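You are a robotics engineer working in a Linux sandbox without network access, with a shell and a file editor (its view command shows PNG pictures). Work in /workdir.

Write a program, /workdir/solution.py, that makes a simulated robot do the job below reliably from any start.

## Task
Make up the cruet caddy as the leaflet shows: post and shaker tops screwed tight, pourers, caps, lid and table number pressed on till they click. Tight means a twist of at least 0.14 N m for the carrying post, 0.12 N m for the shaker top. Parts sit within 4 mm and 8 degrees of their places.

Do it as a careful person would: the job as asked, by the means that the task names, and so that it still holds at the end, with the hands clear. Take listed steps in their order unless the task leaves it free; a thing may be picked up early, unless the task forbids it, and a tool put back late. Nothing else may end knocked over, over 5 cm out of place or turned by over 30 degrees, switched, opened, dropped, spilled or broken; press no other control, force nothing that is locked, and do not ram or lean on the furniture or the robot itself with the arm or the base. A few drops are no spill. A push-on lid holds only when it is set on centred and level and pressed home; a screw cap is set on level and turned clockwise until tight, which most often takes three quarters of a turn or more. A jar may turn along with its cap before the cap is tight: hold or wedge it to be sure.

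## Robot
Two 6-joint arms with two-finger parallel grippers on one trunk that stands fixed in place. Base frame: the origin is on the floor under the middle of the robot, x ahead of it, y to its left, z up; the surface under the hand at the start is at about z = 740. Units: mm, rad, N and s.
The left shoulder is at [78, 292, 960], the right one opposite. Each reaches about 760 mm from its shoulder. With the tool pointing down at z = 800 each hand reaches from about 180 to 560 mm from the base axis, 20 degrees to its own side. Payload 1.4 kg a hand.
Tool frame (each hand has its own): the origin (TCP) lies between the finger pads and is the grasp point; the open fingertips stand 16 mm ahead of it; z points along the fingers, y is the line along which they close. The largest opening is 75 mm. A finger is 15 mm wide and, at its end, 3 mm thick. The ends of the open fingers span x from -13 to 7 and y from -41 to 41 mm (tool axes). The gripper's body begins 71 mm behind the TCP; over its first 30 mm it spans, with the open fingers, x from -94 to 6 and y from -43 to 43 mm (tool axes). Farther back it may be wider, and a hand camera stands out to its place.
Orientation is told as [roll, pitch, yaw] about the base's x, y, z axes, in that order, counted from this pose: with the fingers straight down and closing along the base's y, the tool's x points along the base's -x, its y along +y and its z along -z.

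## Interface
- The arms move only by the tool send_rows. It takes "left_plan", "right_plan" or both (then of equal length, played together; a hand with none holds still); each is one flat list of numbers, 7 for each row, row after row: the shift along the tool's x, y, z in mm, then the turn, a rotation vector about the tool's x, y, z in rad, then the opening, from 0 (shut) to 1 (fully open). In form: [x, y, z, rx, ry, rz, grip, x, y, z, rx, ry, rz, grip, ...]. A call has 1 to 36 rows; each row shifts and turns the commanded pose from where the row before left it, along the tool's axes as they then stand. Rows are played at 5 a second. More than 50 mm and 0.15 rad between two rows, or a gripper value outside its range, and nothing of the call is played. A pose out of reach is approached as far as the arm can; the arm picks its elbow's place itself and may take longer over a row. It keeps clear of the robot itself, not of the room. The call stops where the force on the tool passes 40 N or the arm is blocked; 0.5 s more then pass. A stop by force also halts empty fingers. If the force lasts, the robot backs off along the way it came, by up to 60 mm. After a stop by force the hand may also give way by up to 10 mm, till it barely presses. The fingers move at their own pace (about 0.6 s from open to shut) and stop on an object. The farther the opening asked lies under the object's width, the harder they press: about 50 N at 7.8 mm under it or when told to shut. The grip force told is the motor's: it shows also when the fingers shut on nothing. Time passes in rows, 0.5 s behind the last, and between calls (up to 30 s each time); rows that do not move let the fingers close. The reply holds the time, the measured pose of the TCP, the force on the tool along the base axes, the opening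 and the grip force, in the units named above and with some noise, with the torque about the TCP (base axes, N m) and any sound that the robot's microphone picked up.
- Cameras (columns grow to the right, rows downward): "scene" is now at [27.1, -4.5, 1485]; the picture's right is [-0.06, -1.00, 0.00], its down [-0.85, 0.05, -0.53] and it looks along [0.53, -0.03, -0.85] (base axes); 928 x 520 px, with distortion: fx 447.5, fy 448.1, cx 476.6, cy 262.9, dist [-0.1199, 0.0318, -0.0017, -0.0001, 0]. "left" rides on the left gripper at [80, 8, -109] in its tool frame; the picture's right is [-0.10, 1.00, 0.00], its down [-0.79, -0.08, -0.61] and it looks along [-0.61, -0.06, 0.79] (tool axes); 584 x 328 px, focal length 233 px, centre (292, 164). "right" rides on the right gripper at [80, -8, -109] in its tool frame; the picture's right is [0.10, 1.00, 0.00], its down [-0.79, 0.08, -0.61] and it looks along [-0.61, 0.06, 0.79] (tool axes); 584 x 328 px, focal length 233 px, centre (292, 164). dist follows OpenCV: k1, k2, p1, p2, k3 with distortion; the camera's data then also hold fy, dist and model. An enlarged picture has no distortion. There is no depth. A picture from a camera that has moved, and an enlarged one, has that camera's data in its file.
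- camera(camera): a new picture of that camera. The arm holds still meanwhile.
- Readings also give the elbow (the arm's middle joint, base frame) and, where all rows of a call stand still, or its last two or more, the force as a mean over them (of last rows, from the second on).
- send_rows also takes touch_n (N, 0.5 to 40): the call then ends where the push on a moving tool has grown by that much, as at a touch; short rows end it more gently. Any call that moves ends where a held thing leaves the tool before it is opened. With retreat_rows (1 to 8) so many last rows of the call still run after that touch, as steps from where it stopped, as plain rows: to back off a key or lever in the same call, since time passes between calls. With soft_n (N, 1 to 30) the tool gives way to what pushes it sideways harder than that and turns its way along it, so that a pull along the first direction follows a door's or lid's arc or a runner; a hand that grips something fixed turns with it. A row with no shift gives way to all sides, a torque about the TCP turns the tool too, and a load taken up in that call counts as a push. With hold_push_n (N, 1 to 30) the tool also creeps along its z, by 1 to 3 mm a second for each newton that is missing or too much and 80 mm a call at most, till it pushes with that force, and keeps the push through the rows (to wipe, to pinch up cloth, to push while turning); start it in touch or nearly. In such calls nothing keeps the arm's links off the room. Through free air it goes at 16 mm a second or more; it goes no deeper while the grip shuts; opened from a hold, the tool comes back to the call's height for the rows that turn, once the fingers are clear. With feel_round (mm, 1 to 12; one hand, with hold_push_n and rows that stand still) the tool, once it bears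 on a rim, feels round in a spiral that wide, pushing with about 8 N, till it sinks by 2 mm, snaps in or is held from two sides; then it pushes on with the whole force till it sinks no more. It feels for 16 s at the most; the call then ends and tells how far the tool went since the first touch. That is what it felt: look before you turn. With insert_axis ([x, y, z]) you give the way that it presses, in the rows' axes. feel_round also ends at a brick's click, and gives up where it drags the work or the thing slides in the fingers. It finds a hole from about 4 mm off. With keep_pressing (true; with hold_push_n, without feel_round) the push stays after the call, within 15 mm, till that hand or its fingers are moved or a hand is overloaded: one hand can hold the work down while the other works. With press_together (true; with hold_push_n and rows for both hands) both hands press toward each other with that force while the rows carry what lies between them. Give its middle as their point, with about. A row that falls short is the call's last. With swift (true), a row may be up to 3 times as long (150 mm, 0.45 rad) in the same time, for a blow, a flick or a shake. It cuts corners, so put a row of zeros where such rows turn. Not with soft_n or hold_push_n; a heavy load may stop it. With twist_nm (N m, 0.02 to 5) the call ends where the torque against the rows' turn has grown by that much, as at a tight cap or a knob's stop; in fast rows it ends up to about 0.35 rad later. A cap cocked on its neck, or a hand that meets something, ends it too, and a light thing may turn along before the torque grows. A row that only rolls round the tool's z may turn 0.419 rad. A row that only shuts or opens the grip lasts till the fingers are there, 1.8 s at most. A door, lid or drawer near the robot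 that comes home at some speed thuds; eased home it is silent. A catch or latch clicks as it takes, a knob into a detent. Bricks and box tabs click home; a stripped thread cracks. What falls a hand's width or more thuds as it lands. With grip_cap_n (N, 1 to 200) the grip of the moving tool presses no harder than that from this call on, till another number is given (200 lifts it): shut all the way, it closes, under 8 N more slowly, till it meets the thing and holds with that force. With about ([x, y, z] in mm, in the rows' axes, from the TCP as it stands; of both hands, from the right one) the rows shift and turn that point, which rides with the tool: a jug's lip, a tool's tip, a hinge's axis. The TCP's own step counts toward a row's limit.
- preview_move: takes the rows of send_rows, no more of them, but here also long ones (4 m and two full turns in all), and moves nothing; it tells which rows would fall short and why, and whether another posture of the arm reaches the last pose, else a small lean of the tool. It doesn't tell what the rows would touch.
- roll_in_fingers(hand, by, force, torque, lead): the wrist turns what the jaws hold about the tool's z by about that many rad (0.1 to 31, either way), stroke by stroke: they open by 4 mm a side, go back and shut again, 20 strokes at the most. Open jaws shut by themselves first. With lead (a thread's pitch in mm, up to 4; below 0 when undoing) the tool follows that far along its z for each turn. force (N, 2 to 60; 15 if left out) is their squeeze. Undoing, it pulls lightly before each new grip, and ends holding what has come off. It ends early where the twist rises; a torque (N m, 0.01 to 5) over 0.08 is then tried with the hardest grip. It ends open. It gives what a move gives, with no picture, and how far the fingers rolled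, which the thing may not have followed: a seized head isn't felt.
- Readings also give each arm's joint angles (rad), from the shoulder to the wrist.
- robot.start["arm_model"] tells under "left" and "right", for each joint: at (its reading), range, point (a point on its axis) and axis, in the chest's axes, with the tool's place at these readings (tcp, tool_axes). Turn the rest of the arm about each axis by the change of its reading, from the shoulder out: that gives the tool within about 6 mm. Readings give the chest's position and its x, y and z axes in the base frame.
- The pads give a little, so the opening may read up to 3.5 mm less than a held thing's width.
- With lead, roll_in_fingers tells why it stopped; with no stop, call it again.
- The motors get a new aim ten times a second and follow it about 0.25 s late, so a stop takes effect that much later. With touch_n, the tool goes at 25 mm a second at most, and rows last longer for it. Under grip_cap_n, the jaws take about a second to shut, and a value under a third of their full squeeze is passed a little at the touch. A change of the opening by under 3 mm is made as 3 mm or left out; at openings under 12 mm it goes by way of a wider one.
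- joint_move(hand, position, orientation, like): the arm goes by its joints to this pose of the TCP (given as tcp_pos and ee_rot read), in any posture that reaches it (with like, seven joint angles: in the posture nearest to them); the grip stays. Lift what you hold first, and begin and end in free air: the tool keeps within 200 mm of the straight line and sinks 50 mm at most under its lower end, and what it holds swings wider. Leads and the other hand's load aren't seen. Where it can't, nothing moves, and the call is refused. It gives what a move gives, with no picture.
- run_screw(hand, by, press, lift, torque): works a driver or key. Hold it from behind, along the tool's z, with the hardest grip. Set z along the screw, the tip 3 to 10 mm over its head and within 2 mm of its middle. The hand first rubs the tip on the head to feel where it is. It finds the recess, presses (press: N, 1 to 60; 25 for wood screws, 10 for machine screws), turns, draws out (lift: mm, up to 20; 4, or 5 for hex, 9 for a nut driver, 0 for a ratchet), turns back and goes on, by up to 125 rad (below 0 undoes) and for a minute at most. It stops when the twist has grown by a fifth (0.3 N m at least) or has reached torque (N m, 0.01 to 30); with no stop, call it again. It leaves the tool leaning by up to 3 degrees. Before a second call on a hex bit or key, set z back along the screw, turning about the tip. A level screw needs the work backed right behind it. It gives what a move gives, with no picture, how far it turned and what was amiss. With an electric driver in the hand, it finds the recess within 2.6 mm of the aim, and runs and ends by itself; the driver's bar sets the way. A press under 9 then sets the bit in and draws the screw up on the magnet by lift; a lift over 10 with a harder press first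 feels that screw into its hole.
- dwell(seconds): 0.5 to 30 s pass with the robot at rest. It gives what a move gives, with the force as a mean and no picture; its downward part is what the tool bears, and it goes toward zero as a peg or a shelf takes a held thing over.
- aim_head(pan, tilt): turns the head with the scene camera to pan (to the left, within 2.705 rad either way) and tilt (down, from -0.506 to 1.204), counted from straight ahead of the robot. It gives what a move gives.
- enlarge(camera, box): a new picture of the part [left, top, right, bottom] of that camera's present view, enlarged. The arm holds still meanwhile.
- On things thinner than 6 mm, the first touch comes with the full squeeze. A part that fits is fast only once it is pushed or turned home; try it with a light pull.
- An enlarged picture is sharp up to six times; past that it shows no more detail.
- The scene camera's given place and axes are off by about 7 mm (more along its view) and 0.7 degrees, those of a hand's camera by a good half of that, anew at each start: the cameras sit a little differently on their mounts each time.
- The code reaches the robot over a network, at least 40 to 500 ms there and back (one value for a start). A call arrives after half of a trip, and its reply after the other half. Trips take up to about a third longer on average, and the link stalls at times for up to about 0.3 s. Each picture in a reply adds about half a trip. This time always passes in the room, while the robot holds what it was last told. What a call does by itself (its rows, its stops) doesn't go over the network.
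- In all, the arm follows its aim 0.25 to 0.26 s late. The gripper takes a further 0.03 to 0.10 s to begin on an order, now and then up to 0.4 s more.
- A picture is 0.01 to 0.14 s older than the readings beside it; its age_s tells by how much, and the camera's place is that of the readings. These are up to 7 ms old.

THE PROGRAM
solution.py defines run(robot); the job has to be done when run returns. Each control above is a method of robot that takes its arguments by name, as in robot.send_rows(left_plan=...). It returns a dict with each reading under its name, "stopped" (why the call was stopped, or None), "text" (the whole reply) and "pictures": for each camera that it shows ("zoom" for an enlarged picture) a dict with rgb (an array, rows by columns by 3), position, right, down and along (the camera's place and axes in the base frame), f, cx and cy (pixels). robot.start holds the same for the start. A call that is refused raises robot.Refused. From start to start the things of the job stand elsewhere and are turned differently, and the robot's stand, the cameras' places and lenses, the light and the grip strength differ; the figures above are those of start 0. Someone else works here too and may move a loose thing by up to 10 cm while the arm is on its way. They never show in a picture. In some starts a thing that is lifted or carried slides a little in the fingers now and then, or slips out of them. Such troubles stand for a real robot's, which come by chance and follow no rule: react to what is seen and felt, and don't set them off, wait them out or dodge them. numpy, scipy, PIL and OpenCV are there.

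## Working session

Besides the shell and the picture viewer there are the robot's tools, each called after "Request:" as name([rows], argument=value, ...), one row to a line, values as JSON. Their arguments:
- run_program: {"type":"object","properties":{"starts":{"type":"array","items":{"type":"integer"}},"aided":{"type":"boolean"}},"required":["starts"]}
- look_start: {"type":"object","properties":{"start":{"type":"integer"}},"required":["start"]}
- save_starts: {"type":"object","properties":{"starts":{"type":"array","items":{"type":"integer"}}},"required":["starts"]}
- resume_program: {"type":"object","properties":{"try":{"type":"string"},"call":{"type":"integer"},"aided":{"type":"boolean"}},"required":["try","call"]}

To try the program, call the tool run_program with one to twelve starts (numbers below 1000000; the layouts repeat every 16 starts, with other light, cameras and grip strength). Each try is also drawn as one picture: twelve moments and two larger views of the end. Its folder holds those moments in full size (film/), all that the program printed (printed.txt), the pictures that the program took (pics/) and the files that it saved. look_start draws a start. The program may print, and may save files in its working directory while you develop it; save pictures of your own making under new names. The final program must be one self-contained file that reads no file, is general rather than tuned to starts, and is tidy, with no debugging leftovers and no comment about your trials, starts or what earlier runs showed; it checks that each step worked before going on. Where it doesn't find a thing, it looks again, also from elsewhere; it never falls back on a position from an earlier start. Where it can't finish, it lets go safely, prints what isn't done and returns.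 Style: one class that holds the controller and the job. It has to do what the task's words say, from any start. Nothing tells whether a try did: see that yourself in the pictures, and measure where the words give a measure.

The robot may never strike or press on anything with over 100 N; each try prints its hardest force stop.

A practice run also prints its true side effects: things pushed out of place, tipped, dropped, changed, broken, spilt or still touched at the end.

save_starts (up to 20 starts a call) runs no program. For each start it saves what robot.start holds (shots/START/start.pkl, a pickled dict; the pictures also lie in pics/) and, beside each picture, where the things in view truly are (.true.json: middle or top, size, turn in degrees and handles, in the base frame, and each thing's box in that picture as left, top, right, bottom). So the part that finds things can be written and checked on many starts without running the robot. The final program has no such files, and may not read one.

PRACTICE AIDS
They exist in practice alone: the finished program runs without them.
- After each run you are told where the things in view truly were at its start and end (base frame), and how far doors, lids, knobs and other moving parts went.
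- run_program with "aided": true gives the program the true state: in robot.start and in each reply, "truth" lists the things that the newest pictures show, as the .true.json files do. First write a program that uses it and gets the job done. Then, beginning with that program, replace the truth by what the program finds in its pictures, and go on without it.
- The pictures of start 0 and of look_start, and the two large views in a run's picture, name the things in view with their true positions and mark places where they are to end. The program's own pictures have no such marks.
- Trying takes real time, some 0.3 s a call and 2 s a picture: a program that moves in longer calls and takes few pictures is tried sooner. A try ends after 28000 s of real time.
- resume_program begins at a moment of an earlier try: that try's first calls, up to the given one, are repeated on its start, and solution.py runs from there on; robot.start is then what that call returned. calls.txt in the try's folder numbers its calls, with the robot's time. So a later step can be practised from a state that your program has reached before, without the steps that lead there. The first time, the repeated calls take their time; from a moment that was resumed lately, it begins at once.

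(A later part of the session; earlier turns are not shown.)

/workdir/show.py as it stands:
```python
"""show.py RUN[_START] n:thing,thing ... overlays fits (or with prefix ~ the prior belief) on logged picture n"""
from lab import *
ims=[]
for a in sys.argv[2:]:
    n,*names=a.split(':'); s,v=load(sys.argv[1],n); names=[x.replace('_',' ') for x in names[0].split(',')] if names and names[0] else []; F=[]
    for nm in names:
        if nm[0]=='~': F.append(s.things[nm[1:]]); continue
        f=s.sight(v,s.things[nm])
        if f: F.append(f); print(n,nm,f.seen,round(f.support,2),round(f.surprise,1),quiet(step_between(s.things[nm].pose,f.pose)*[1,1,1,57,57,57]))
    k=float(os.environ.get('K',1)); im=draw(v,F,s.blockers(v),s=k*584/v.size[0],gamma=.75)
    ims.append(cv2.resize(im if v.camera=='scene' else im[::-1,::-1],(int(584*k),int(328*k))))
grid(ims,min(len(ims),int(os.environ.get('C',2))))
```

```bash
cd /workdir; grep -v '^\.' runs/037_start20/log.txt | cut -c1-130 | sed 's/^  //' | grep -v 'final $\|grip w' | head -190
```

```text
#13 scan scene: found most missing []
== post #38 clock 92 real 93
#43 move post cost 2.9 right final from[488.2 -251.1] tilt 59
#75 lowered left 8.3 F[-1.1, -0.9, 3.9] off[-0.7 1.8 6.3] 0deg tilt 60
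#77 pressed 6: peak 7.5 went[-2.2 -4.5 -5.2]
#83 inspected off[-0.  0.1 -0. ] 0deg true-est[5.1 11.3 -0. ] tilt 0
#83 arc left 165deg tilt 20
#98 twist 0.2 f12 to 165  M0.07 F[4.6, -0.7, 18.7]
#108 twist 0.2 f12 to 330  M0.09 F[-5.1, 1.0, 15.9]
#117 twist 0.2 f12 to 494  M0.09 F[-4.7, 0.0, 17.2]
#127 twist 0.2 f12 to 659  M0.04 F[-5.0, 1.4, 16.9]
#137 twist 0.2 f12 to 824  M0.09 F[2.8, -0.7, 19.1]
#149 twist 0.2 f12 to 988  M0.05 F[-3.8, -0.1, 15.1]
#157 twist 0.2 f12 to 1153  M0.08 F[-3.7, -0.5, 18.2]
#165 twist 0.2 f12 to 1318  M0.08 F[-4.5, -1.0, 16.6]
#175 twist 0.2 f12 to 1428 TIGHT M-0.13 F[3.8, -1.2, 5.3]
#178 twist 0.3 f12 to 1434 TIGHT M-0.04 F[2.0, -1.1, 7.5]
#184 inspected off[-0.3 0.1 -3.7] 0deg true-est[5.6 11.3 -0.3] tilt 0
== number #185 clock 337 real 213
#191 move number cost 2.8 left final from[360.8 -206.1] tilt 30
#228 heard snap
#228 lowered left 0.7 F[-0.5, 1.2, 8.7] off[0.1 -0.2 -1.3] 1deg tilt 31
#234 inspected off[0.2 0.2 -0.2] 0deg true-est[5.2 11.1 -0.2] tilt 0
== menu #235 clock 387 real 245
#241 move menu cost 8.9 left final from[652.  21.1] tilt 75
#270 lowered left 19.5 F[4.5, 1.3, 3.1] off[2.3 0.2 17.5] 1deg tilt 76
#272 pressed 6: peak 7.7 went[0.7 -0.3 1.2]
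#292 lowered left 18.8 F[0.8, 0.6, 4.4] off[0.9 0.4 16.8] 1deg tilt 76
#294 pressed 6: peak 6.9 went[1.  0.7 -1.2]
#313 lowered left 18.2 F[2.0, 1.4, 5.0] off[4.6 -0.1 16.2] 1deg tilt 76
#315 pressed 6: peak 8.1 went[1.4 0.1 0.6]
#336 lowered left 18.5 F[-5.8, -2.6, 2.7] off[-1.4 0.5 16.5] 1deg tilt 76
#338 pressed 6: peak 8.3 went[2.4 0.5 3. ]
#362 lowered left 0.3 F[3.4, 2.1, 2.6] off[-0.5 1.4 -1.7] 0deg tilt 75
#368 inspected off[0.2 0.4 -0.4] 0deg true-est[5.5 11.7 -0.1] tilt 0
== napkins #369 clock 506 real 318
#375 move napkins cost 2.3 left final from[350.7 232.7] tilt 15
#413 lowered left 0.5 F[7.3, 1.3, 8.6] off[2.  1. -1.5] 1deg tilt 15
#419 inspected off[1.1 0.8 -0.7] 0deg true-est[5. 11.4 0.1] tilt 0
== oil #420 clock 562 real 354
#426 move oil cost 2.4 left final from[527.6 453.3] tilt 48
#464 lowered left 0.5 F[-5.8, 0.6, 9.8] off[1.2 1.6 -1.5] 0deg tilt 49
#470 inspected off[0.1 0.8 0.2] 0deg true-est[5.6 11.3 -0.3] tilt 0
== vinegar #471 clock 611 real 383
#478 move vinegar cost 2.2 left final from[633.1 508.9] tilt 48
#518 lowered left 1.1 F[-0.7, -0.6, 6.9] off[-0.8 0.3 -0.9] 0deg tilt 49
#524 inspected off[0.1 -0.2 0.5] 0deg true-est[7.6 14. -0.6] tilt 0
== pourer 1 #525 clock 670 real 423
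#531 move pourer 1 cost 11.5 right stop [331.3 -95. ] from[557.6 -200.5] tilt 30
#541 move pourer 1 cost 11.0 right stop [331.3 -95. ] 
#550 lowered left 8.0 F[-3.6, -3.1, 11.8]  tilt 30
#559 move pourer 1 cost 4.9 right final from[331.8 -97.7] tilt 0
#596 lowered left 3.8 F[-2.0, -3.5, 4.4] off[0. 0.3 1.8] 1deg tilt 92
#600 pressed 16: peak 16.6 went[0.7 0.1 2.1]
#606 inspected off[-0.1 0.1 1.9] 1deg true-est[7.4 11.7 -1.2] tilt 0
#622 lowered left 7.2 F[3.1, -4.6, 7.9]  tilt 13
#625 heard snap
#626 pressed 32: peak 16.3 went[0.4 -1.  1.5]
#632 inspected off[-0.2 0.1 3.1] 3deg true-est[7. 12.1 -3.2] tilt 0
== pourer 2 #633 clock 799 real 495
#639 move pourer 2 cost 6.6 left final from[591.5 -26.2] tilt 46
#669 lowered left 8.2 F[-1.9, 0.8, 4.7] off[3. -0.8 6.2] 2deg tilt 46
#673 pressed 16: peak 17.0 went[-0.2 -1.6 1.5]
#679 inspected off[0.7 0. 1.1] 0deg true-est[4.8 10.1 0.2] tilt 0
#693 lowered left 8.1 F[3.6, 0.8, 10.8]  tilt 11
#696 heard snap
#697 pressed 32: peak 19.1 went[-0.7 -0.1 1. ]
#703 inspected off[0.6 -0.1 0.9] 0deg true-est[5.1 10.5 -0.6] tilt 0
== cap 2 #704 clock 880 real 545
#710 move cap 2 cost 3.4 right final from[318.7 79.3] tilt 20
#749 lowered left 2.3 F[-3.1, -2.7, 5.6] off[3.6 0.7 0.2] 1deg tilt 71
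#752 pressed 8: peak 12.5 went[-0.5 0.3 2.2]
#758 inspected off[0.1 0.2 0.5] 0deg true-est[8.5 11.5 -1.5] tilt 0
#776 lowered left 8.8 F[4.2, -3.2, 5.6]  tilt 22
#779 heard snap
#780 pressed 32: peak 17.2 went[0.3 0.5 1.9]
#786 inspected off[0.5 0.3 0.5] 1deg true-est[7.7 12.2 -2.4] tilt 0
== cap 1 #787 clock 974 real 600
#793 move cap 1 cost 1.7 right final from[397.3 -20.4] tilt 0
#826 lowered left 2.6 F[-4.8, -6.6, 4.3] off[0.3 -0.9 0.6] 1deg tilt 93
#829 pressed 8: peak 12.8 went[-0.5 0.  0.7]
#831 heard snap
#835 inspected off[-0.4 -0.4 1.5] 0deg true-est[6.7 9.9 -2. ] tilt 2
#851 lowered left 5.7 F[-1.6, 0.2, 9.7]  tilt 21
#860 pressed 32: peak 32.2 went[-0.4 0.7 1.7]
#866 inspected off[0.1 -0.4 1.1] 2deg true-est[5.8 10.9 -1.5] tilt 2
#884 pressed 32: peak 34.2 went[-2.5 0.7 1.6]
#890 inspected off[0.2 -0.3 1. ] 2deg true-est[4.3 12.3 -1.4] tilt 2
#892 l NOT SEEN stand n78 sup 0.27 sur 0
#907 lowered left 6.9 F[-1.2, -1.2, 5.6]  tilt 12
#915 pressed 32: peak 33.7 went[-1.  1.3 0.7]
#921 inspected off[-1.7 -0.7 1.2] 2deg true-est[6.3 11.2 -1.7] tilt 2
#937 pressed 32: peak 34.4 went[0. 0.7 0.6]
#943 inspected off[-1.2 -1.  0.5] 2deg true-est[5.3 10.5 -1. ] tilt 2
#945 l NOT SEEN stand n70 sup 0.32 sur 0
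#957 lowered left 8.2 F[3.1, -1.3, 9.3]  tilt 14
#965 pressed 32: peak 32.1 went[-0.3 0.8 1.5]
#971 inspected off[-1.4 -1.5 0.8] 2deg true-est[5.6 11.3 -1.3] tilt 2
#991 pressed 32: peak 35.7 went[-0.2 1.7 0.1]
#997 inspected off[-1.5 -1.5 0.7] 2deg true-est[5.6 10.7 -1.2] tilt 2
#999 l NOT SEEN stand n72 sup 0.36 sur 1
#1011 lowered left 7.8 F[0.0, -0.8, 5.5]  tilt 12
#1020 pressed 32: peak 35.7 went[-1.  1.4 0.3]
#1026 inspected off[-3.1 -1.4 1.1] 2deg true-est[6. 10.6 -1.6] tilt 2
FAILED cap 1
== pot #1027 clock 1232 real 745
#1033 move pot cost 2.3 left final from[437.1 333.1] tilt 15
#1070 lowered left 0.2 F[-0.4, -1.0, 9.9] off[-1.6 0.8 -1.8] 1deg tilt 16
#1076 inspected off[-0.8 -0.6 0.1] 0deg true-est[6.3 10.6 -0.2] tilt 0
== salt #1077 clock 1284 real 779
#1083 move salt cost 2.3 left final from[656.2 355.2] tilt 40
#1119 lowered left 0.1 F[-7.7, 1.5, 16.5] off[0.9 1.7 -1.9] 0deg tilt 41
#1125 inspected off[-0.1 0.7 0.5] 1deg true-est[5.9 10.4 -0.7] tilt 0
== pepper #1126 clock 1336 real 809
#1132 move pepper cost 1.2 left final from[348.1 527.2] tilt 15
#1173 lowered left 1.1 F[-4.9, 3.2, 5.7] off[-1.5 0.4 -0.9] 0deg tilt 16
#1179 inspected off[-1.1 -0.8 0.1] 0deg true-est[7.4 11.7 -0.3] tilt 0
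== top 1 #1180 clock 1389 real 845
#1186 move top 1 cost 3.8 left final from[683. 239.] tilt 40
#1220 lowered left 0.5 F[-6.1, 1.5, 9.6] off[-1.6 3.2 -1.6] 1deg tilt 41
#1226 inspected off[-0.4 0.1 0.3] 1deg true-est[6.9 10.5 -0.6] tilt 0
#1226 arc left 155deg tilt 40
#1238 twist 0.2 f12 to 155  M0.06 F[-2.7, -1.8, 11.2]
#1247 twist 0.2 f12 to 310  M0.09 F[-1.9, -1.6, 14.0]
#1256 twist 0.2 f12 to 465  M0.06 F[-3.0, 0.2, 13.9]
#1264 twist 0.2 f12 to 620  M0.07 F[-3.4, -0.4, 15.3]
#1275 twist 0.2 f17 to 740 TIGHT M-0.02 F[-0.9, -0.3, 3.4]
#1277 twist 0.2 f17 to 771  M0.46 F[-5.3, -8.9, 25.3]
#1288 twist 0.2 f17 to 774 TIGHT M0.06 F[-5.2, 1.3, 2.8]
#1290 twist 0.2 f17 to 806  M0.33 F[-4.6, -7.0, 24.3]
#1304 twist 0.2 f17 to 810 TIGHT M0.01 F[-4.7, 0.6, 3.8]
#1306 twist 0.2 f17 to 842  M0.27 F[-5.1, -7.7, 24.3]
#1320 twist 0.2 f17 to 848 TIGHT M0.01 F[-4.1, 2.2, 3.0]
#1322 twist 0.2 f17 to 881  M0.23 F[-5.3, -8.1, 25.3]
#1334 twist 0.2 f17 to 888 TIGHT M0.04 F[-5.0, 3.4, 4.1]
#1336 twist 0.2 f17 to 920  M0.3 F[-6.0, -7.4, 24.0]
#1348 twist 0.2 f17 to 926 TIGHT M0.01 F[-4.6, 2.2, 4.5]
#1351 twist 0.2 f17 to 946 TIGHT M0.04 F[-4.9, 1.6, 5.8]
#1357 inspected off[-0.7 0.9 -6.5] 2deg true-est[5.7 10.3 0.3] tilt 0
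== top 2 #1358 clock 1671 real 1053
#1364 move top 2 cost 1.5 left final from[514.6 326.8] tilt 0
#1399 lowered left 0.1 F[-4.1, -0.1, 10.2] off[-0.  0.5 -1.9] 0deg tilt 1
#1405 inspected off[0.1 1.2 0.7] 1deg true-est[5.9 10.3 -1.1] tilt 0
#1405 arc left 165deg tilt 48
#1415 twist 0.2 f12 to 165  M0.05 F[-2.8, -0.3, 12.4]
#1427 twist 0.2 f12 to 330  M0.01 F[-3.4, -0.3, 13.4]
#1438 twist 0.2 f12 to 496  M0.04 F[2.3, 0.6, 16.6]
#1447 twist 0.2 f12 to 661  M0.04 F[-2.1, -1.6, 14.6]
#1460 twist 0.2 f17 to 751 TIGHT M0.05 F[-3.9, 1.5, 6.0]
#1463 twist 0.2 f17 to 753 TIGHT M0.11 F[-11.1, 3.2, 15.9]
#1469 inspected off[-0.1 -0.5 -5.6] 0deg true-est[5.9 9. -0.7] tilt 0
== lid #1470 clock 1848 real 1172
#1476 move lid cost 1.8 left final from[352.3 363.6] tilt 0
#1516 heard snap
#1516 lowered left -0.2 F[1.7, -0.9, 8.2] off[-0.9 -0.2 -2.2] 0deg tilt 0
#1522 inspected off[0.1 0.2 -0. ] 0deg 
#1522 RECOVER None
END #1527 clock 1910.1 real 1209
```

View /workdir/runs/037_start21/film.png

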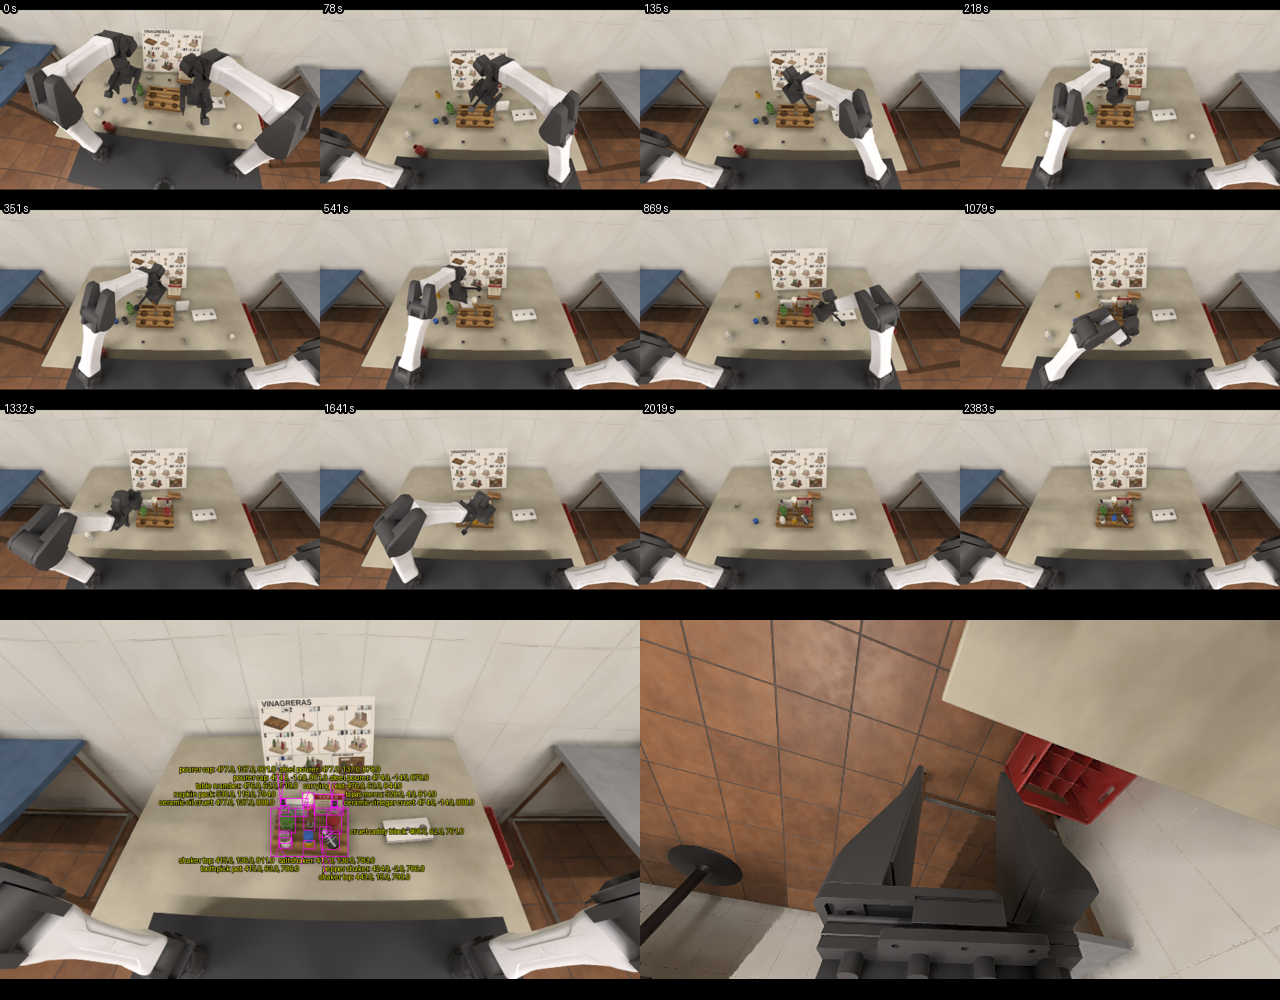

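```bash
cd /workdir; cat > lg.sh <<'EOF'
# lg.sh RUN_START [PART]: log of a try, or of one part
f=$(ls -d /workdir/runs/${1%_*}_start${1#*_})/log.txt
if [ -n "$2" ]; then awk -v p="== $2" 'index($0,"== ")==1{on=(index($0,p)==1)} on' "$f"; else cat "$f"; fi | if [ -n "$FITS" ]; then cat; else grep -v '^\.'; fi | sed 's/^  //' | cut -c1-140
EOF
chmod +x lg.sh; ./lg.sh 037_21 | grep -n 'NOT SEEN\|MOVED\|STOP\|RECOV\|scan\|pressed 32\|snap' | head -50; ./lg.sh 037_21 napkins; ./lg.sh 037_21 'top 1' | head -40
```

```text
1:#13 scan scene: found most missing []
25:#225 heard snap
39:#330 s MOVED napkins [12.4 -6.6 10.5 -13.4 -9.4  0.9]
41:#330 RECOVER the napkins does not sit in its place
58:#483 s MOVED holder [4. -1.2 0. -0.3 -0.7 -7.5]
83:#674 heard snap
84:#675 pressed 32: peak 9.5 went[0.7 1.5 0.4]
96:#771 heard snap
97:#772 pressed 32: peak 18.1 went[0.8 -0.9 1.1]
101:#788 l MOVED cap 1 [ 5.7  15.8  0.  -0.  -0. -176.2]
102:#794 s MOVED cap 1 [-5.9 -15.8 -0.  -0.  -0. 177.6]
104:#797 l MOVED cap 1 [ 5.5  15.8  0.  -0.  -0. -177.5]
106:#806 r MOVED cap 1 [-5.8 -15.8  0.   0.   0. -178.7]
109:#821 l NOT SEEN cap 1 n139 sup 0.24 sur 3
111:#824 l NOT SEEN cap 1 n135 sup 0.33 sur 2
112:#829 l NOT SEEN cap 1 n123 sup 0.35 sur 4
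117:#879 heard snap
118:#880 pressed 32: peak 24.1 went[-0.5 -0.4 1.1]
128:#954 heard snap
129:#955 pressed 32: peak 27.7 went[-0.  0.8 0.2]
177:#1316 STOP stopped in row 3 (left hand): the force on the tool passed its limit at 40 N (the readings are from after the stop); the commande
181:#1337 l NOT SEEN top 1 n211 sup 0.40 sur 4
183:#1341 RECOVER the fingers missed the top 1
185:#1350 r NOT SEEN top 1 n148 sup 0.34 sur 3
186:#1351 s NOT SEEN top 1 n189 sup 0.37 sur 12
187:#1351 RECOVER the top 1 is not where it was
189:#1359 r NOT SEEN top 1 n138 sup 0.38 sur 4
190:#1360 s NOT SEEN top 1 n183 sup 0.40 sur 13
191:#1360 RECOVER the top 1 is not where it was
193:#1368 r NOT SEEN top 1 n147 sup 0.35 sur 3
194:#1369 s NOT SEEN top 1 n195 sup 0.38 sur 12
195:#1369 RECOVER the top 1 is not where it was
197:#1377 r NOT SEEN top 1 n151 sup 0.35 sur 2
198:#1378 s NOT SEEN top 1 n192 sup 0.41 sur 12
199:#1378 RECOVER the top 1 is not where it was
201:#1386 r NOT SEEN top 1 n149 sup 0.35 sur 3
202:#1387 s NOT SEEN top 1 n188 sup 0.42 sur 12
203:#1387 RECOVER the top 1 is not where it was
205:#1395 r NOT SEEN top 1 n145 sup 0.33 sur 2
206:#1396 s NOT SEEN top 1 n192 sup 0.36 sur 12
207:#1396 RECOVER the top 1 is not where it was
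228:#1551 heard snap
231:#1558 RECOVER None
== napkins #233 clock 423 real 256
#240 move napkins cost 5.1 right stop [310.  8.4] from[528.2 -123.3] tilt 15
#247 grip w20.4
#249 move napkins cost 4.9 right stop [310.  8.4] 
#260 lowered left 7.1 F[1.4, 1.2, 9.2]  tilt 18
#270 move napkins cost 0.8 left final from[307.4  9.4] tilt 0
#279 grip w20.4
#281 move napkins cost 0.7 left final 
#303 lowered left 16.3 F[-0.8, 0.8, 3.7] off[1. -0. 14.3] 0deg tilt 1
#305 pressed 6: peak 7.7 went[0.3 0.3 0.9]
#324 lowered left 15.1 F[1.5, 1.7, 9.4] off[1.1 -0.2 13.1] 0deg tilt 1
#330 s MOVED napkins [12.4 -6.6 10.5 -13.4 -9.4  0.9]
#330 inspected off[7.3 12.5 10.2] 16deg true-est[-6.5 4.5 -0.2] tilt 13
#330 RECOVER the napkins does not sit in its place
#341 move napkins cost 1.6 left final from[540.1 106.3] tilt 44
#349 grip w20.5
#351 move napkins cost 0.2 left final 
#372 lowered left 19.2 F[-8.7, 2.4, 5.1] off[0.8 0.4 17.2] 0deg tilt 30
#374 pressed 6: peak 6.8 went[-0.1 -1.1 1.5]
#391 lowered left 19.2 F[3.2, 0.1, 8.1] off[1.  0.2 17.2] 1deg tilt 31
#393 pressed 6: peak 10.3 went[0.2 -0.3 1.4]
#420 lowered left 1.6 F[3.3, 1.8, 10.0] off[2.3 -0.7 -0.4] 0deg tilt 31
#426 inspected off[1.9 0.6 -0.6] 0deg true-est[-0.9 4.9 -0.1] tilt 0
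== top 1 #1108 clock 1575 real 922
#1115 move top 1 cost 3.2 left final from[644.5 186.9] tilt 40
#1127 grip w34.2
#1129 move top 1 cost 1.3 left final 
#1152 lowered left 1.8 F[-2.4, 1.5, 7.4] off[-0.3 0.9 -0.3] 1deg tilt 41
#1158 inspected off[-0.2 0.5 -0.3] 2deg true-est[0.1 5.8 -0.5] tilt 0
#1158 arc left 145deg tilt 40
#1167 twist 0.2 f12 to 144  M0.0 F[1.2, 1.8, 17.2]
#1177 twist 0.2 f12 to 289  M0.06 F[-2.9, 0.8, 16.1]
#1187 twist 0.2 f12 to 434  M0.08 F[-2.6, 2.3, 18.2]
#1197 twist 0.2 f12 to 578  M0.09 F[-2.5, 1.6, 16.9]
#1206 twist 0.2 f17 to 624 TIGHT M-0.01 F[-3.0, 2.9, 5.9]
#1208 twist 0.2 f17 to 655  M0.34 F[-6.0, -4.7, 22.0]
#1219 twist 0.2 f17 to 671 TIGHT M0.0 F[-4.6, 4.8, 2.9]
#1221 twist 0.2 f17 to 703  M0.2 F[-4.8, -6.4, 24.0]
#1231 twist 0.2 f17 to 708 TIGHT M0.0 F[-5.6, 4.8, 4.3]
#1233 twist 0.2 f17 to 741  M0.2 F[-8.0, -6.8, 26.2]
#1247 twist 0.2 f17 to 763 TIGHT M0.03 F[-3.8, 3.6, 6.5]
#1249 twist 0.2 f17 to 795  M0.3 F[-6.7, -6.3, 25.3]
#1260 twist 0.2 f17 to 800 TIGHT M-0.07 F[-4.5, 3.2, 4.7]
#1262 twist 0.2 f17 to 832  M0.41 F[-6.3, -6.9, 23.4]
#1273 twist 0.2 f17 to 842 TIGHT M-0.01 F[-4.1, 3.2, 2.5]
#1275 twist 0.2 f17 to 874  M0.39 F[-7.2, -6.3, 24.9]
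#1289 twist 0.2 f17 to 881 TIGHT M0.02 F[-3.3, 3.2, 1.8]
#1291 twist 0.2 f17 to 913  M0.39 F[-4.3, -6.9, 22.7]
#1301 twist 0.2 f17 to 919 TIGHT M-0.01 F[-4.4, 4.0, 4.2]
#1303 twist 0.2 f17 to 951  M0.35 F[-6.0, -6.4, 22.6]
#1314 twist 0.2 f22 to 952 TIGHT M0.04 F[-4.9, 0.0, 8.8]
#1316 STOP stopped in row 3 (left hand): the force on the tool passed its limit at 40 N (the readings are from after the stop); the commande
#1317 twist 0.2 f22 to 951  M-0.08 F[0.8, -6.3, 14.4]
#1330 twist 0.2 f22 to 955 TIGHT M0.04 F[-4.3, 2.5, 6.9]
#1332 twist 0.2 f22 to 979  M0.99 F[1.9, -5.0, 15.3]
#1337 l NOT SEEN top 1 n211 sup 0.40 sur 4
#1341 grip w53.0
#1341 RECOVER the fingers missed the top 1
#1347 arc right 160deg tilt 40
#1350 r NOT SEEN top 1 n148 sup 0.34 sur 3
#1351 s NOT SEEN top 1 n189 sup 0.37 sur 12
#1351 RECOVER the top 1 is not where it was
#1356 arc right 160deg tilt 40
```

```bash
cd /workdir; FITS=1 ./lg.sh 037_21 'cap 1' | head -42 | cut -c1-110; grep -h lead runs/037_start20/log.txt | cut -c1-50 | head; ./py show.py 037_21 788:cap_1 794:cap_1 806:cap_1 821:cap_1 824:cap_1 829:cap_1
```

```text
== cap 1 #779 clock 1135 real 668
. #785 s cap 1: n33 sup 0.80 sur 1 size 1 d[4.2 0. -4.9 -0.1 0.  2.5]
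. #785 s lead cap 1 0.00->0.58 
#785 move cap 1 cost 15.4 left final from[631.8 27.4] tilt 53
. #788 l cap 1: n128 sup 0.74 sur 4 size 0 d[0.8 -0.4 1.8 -0.5 0.1 2.2]
. #788 l cap 1: n97 sup 0.83 sur 3 size - d[-0.9 -1.4 0.1 -0.3 0.1 1.1]
. #788 l lead cap 1 0.58->0.40 FLIP
#788 l MOVED cap 1 [ 5.7  15.8  0.  -0.  -0. -176.2]
. #794 s cap 1: n30 sup 0.73 sur 0 size 1 d[1. -0.4 -1.2 0.1 -0. -1.5]
. #794 s cap 1: n33 sup 0.83 sur 2 size - d[2.6 1.6 -2.5 0. -0. -0.1]
. #794 s lead cap 1 0.40->0.20 FLIP
#794 s MOVED cap 1 [-5.9 -15.8 -0.  -0.  -0. 177.6]
#794 move cap 1 cost 14.5 left final from[631.6 27.4] tilt 53
. #797 l cap 1: n127 sup 0.74 sur 2 size 0 d[0.8 0.2 1.3 -0.4 0.1 1.1]
. #797 l cap 1: n97 sup 0.80 sur 3 size - d[-0.9 -1.5 0.1 -0.2 0.1 0.7]
. #797 l lead cap 1 0.20->0.61 FLIP
#797 l MOVED cap 1 [ 5.5  15.8  0.  -0.  -0. -177.5]
. #803 s cap 1: n30 sup 0.71 sur 0 size 1 d[1.2 -0.3 -0.8 -0.  0. -1.7]
. #803 s lead cap 1 0.61->0.02 
#803 move cap 1 cost 8.2 right final from[637.6 42.8] tilt 53
. #805 r block: n128 sup 0.74 sur 1 size 0 d[-0.6 0.1 1.1 0.1 0.1 0.2]
. #806 r cap 1: n125 sup 0.81 sur 2 size 0 d[0.9 -0.2 0.3 0. -0.1 0.2]
. #806 r cap 1: n95 sup 0.95 sur 2 size - d[0.6 1.4 0.2 -0.3 0.1 0.2]
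. #806 r lead cap 1 0.02->1.52 FLIP
#806 r MOVED cap 1 [-5.8 -15.8  0.   0.   0. -178.7]
. #812 s cap 1: n36 sup 0.82 sur 0 size 1 d[3.9 0.6 -4.8 0. -0.  0.1]
. #812 s lead cap 1 1.52->2.21 
#812 move cap 1 cost 14.3 left final from[631.8 27.4] tilt 53
. #815 l cap 1: n127 sup 0.75 sur 1 size 0 d[0.1 0.2 1.1 -0.4 0.1 0.9]
. #815 l lead cap 1 2.21->1.25 
. #817 l cap 1: n208 sup 0.76 sur 11 size 0 d[-0.8 -0.9 1.2 -0.2 0.1 0.1]
. #817 l lead cap 1 1.25->0.75 
#819 grip w19.3
#821 l NOT SEEN cap 1 n139 sup 0.24 sur 3
#821 move cap 1 cost 1.9 left final 
. #823 l block: n137 sup 0.89 sur 0 size 0 d[-0.1 0.3 -0.3 -0. -0. -0.1]
. #824 l hidden pourer 1
#824 l NOT SEEN cap 1 n135 sup 0.33 sur 2
. #825 s hidden pourer 1
. #825 s hidden cap 1
. #828 l block: n145 sup 0.88 sur 0 size 0 d[0.  0.1 -0.3 -0. -0.  0.1]
. #829 l hidden pourer 1
. #710 s lead cap 2 0.00->0.90 
. #713 r lead cap 2 0.90->3.13 
. #715 r lead cap 2 3.13->6.41 
. #793 s lead cap 1 0.00->0.51 
. #796 r lead cap 1 0.51->1.43 
. #798 r lead cap 1 1.43->2.97 
788 cap 1 128 0.74 4.0 [0.8 -0.4 1.8 -0.5 0.1 2.3]
794 cap 1 31 0.71 0.4 [1.7 -0.2 -2.1 0.1 -0. -0.5]
806 cap 1 125 0.81 1.8 [0.9 -0.2 0.3 0. -0.1 0.2]
821 cap 1 141 0.25 4.2 [-0.8 0.8 0.5 0.3 0.2 0.6]
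824 cap 1 137 0.33 2.0 [-0.7 -0.2 1.7 -0.4 -0.2 0.1]
829 cap 1 124 0.35 3.7 [0. -0.6 0.6 0.6 0.2 -0. ]
```

View /workdir/tmp/a.png

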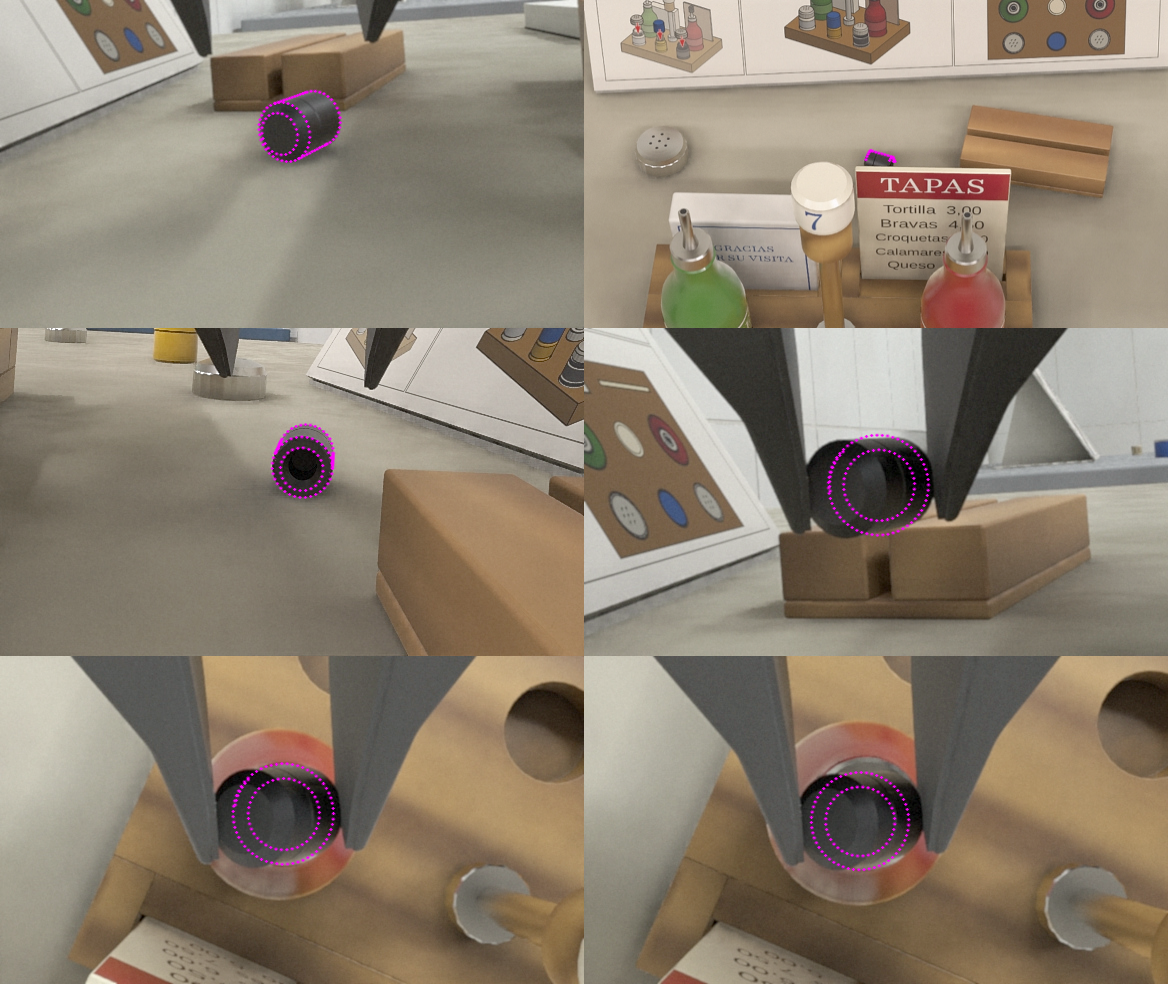

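```bash
cd /workdir; ls; wc -l src/*.py
```

```text
__pycache__
bak
cal1.py
cal2.py
dev.py
ed.py
feas.py
kin0.py
lab.py
lay.py
lg.sh
lib.py
mock.py
mont.py
pics
py
rect.py
rect2.py
rect3.py
refine.py
runs
shots
show.py
side.py
solution.py
src
start0
tmp
   100 src/a_head.py
    56 src/b_shapes.py
    77 src/b_table.py
   410 src/c_vision.py
   250 src/d_arm.py
    87 src/e_grasp.py
   221 src/f_belief.py
   187 src/g_motion.py
   164 src/h_plan.py
    95 src/i_look.py
   185 src/j_skills.py
    61 src/k_screw.py
   123 src/l_survey.py
    69 src/m_job.py
     2 src/z_run.py
  2087 total
```

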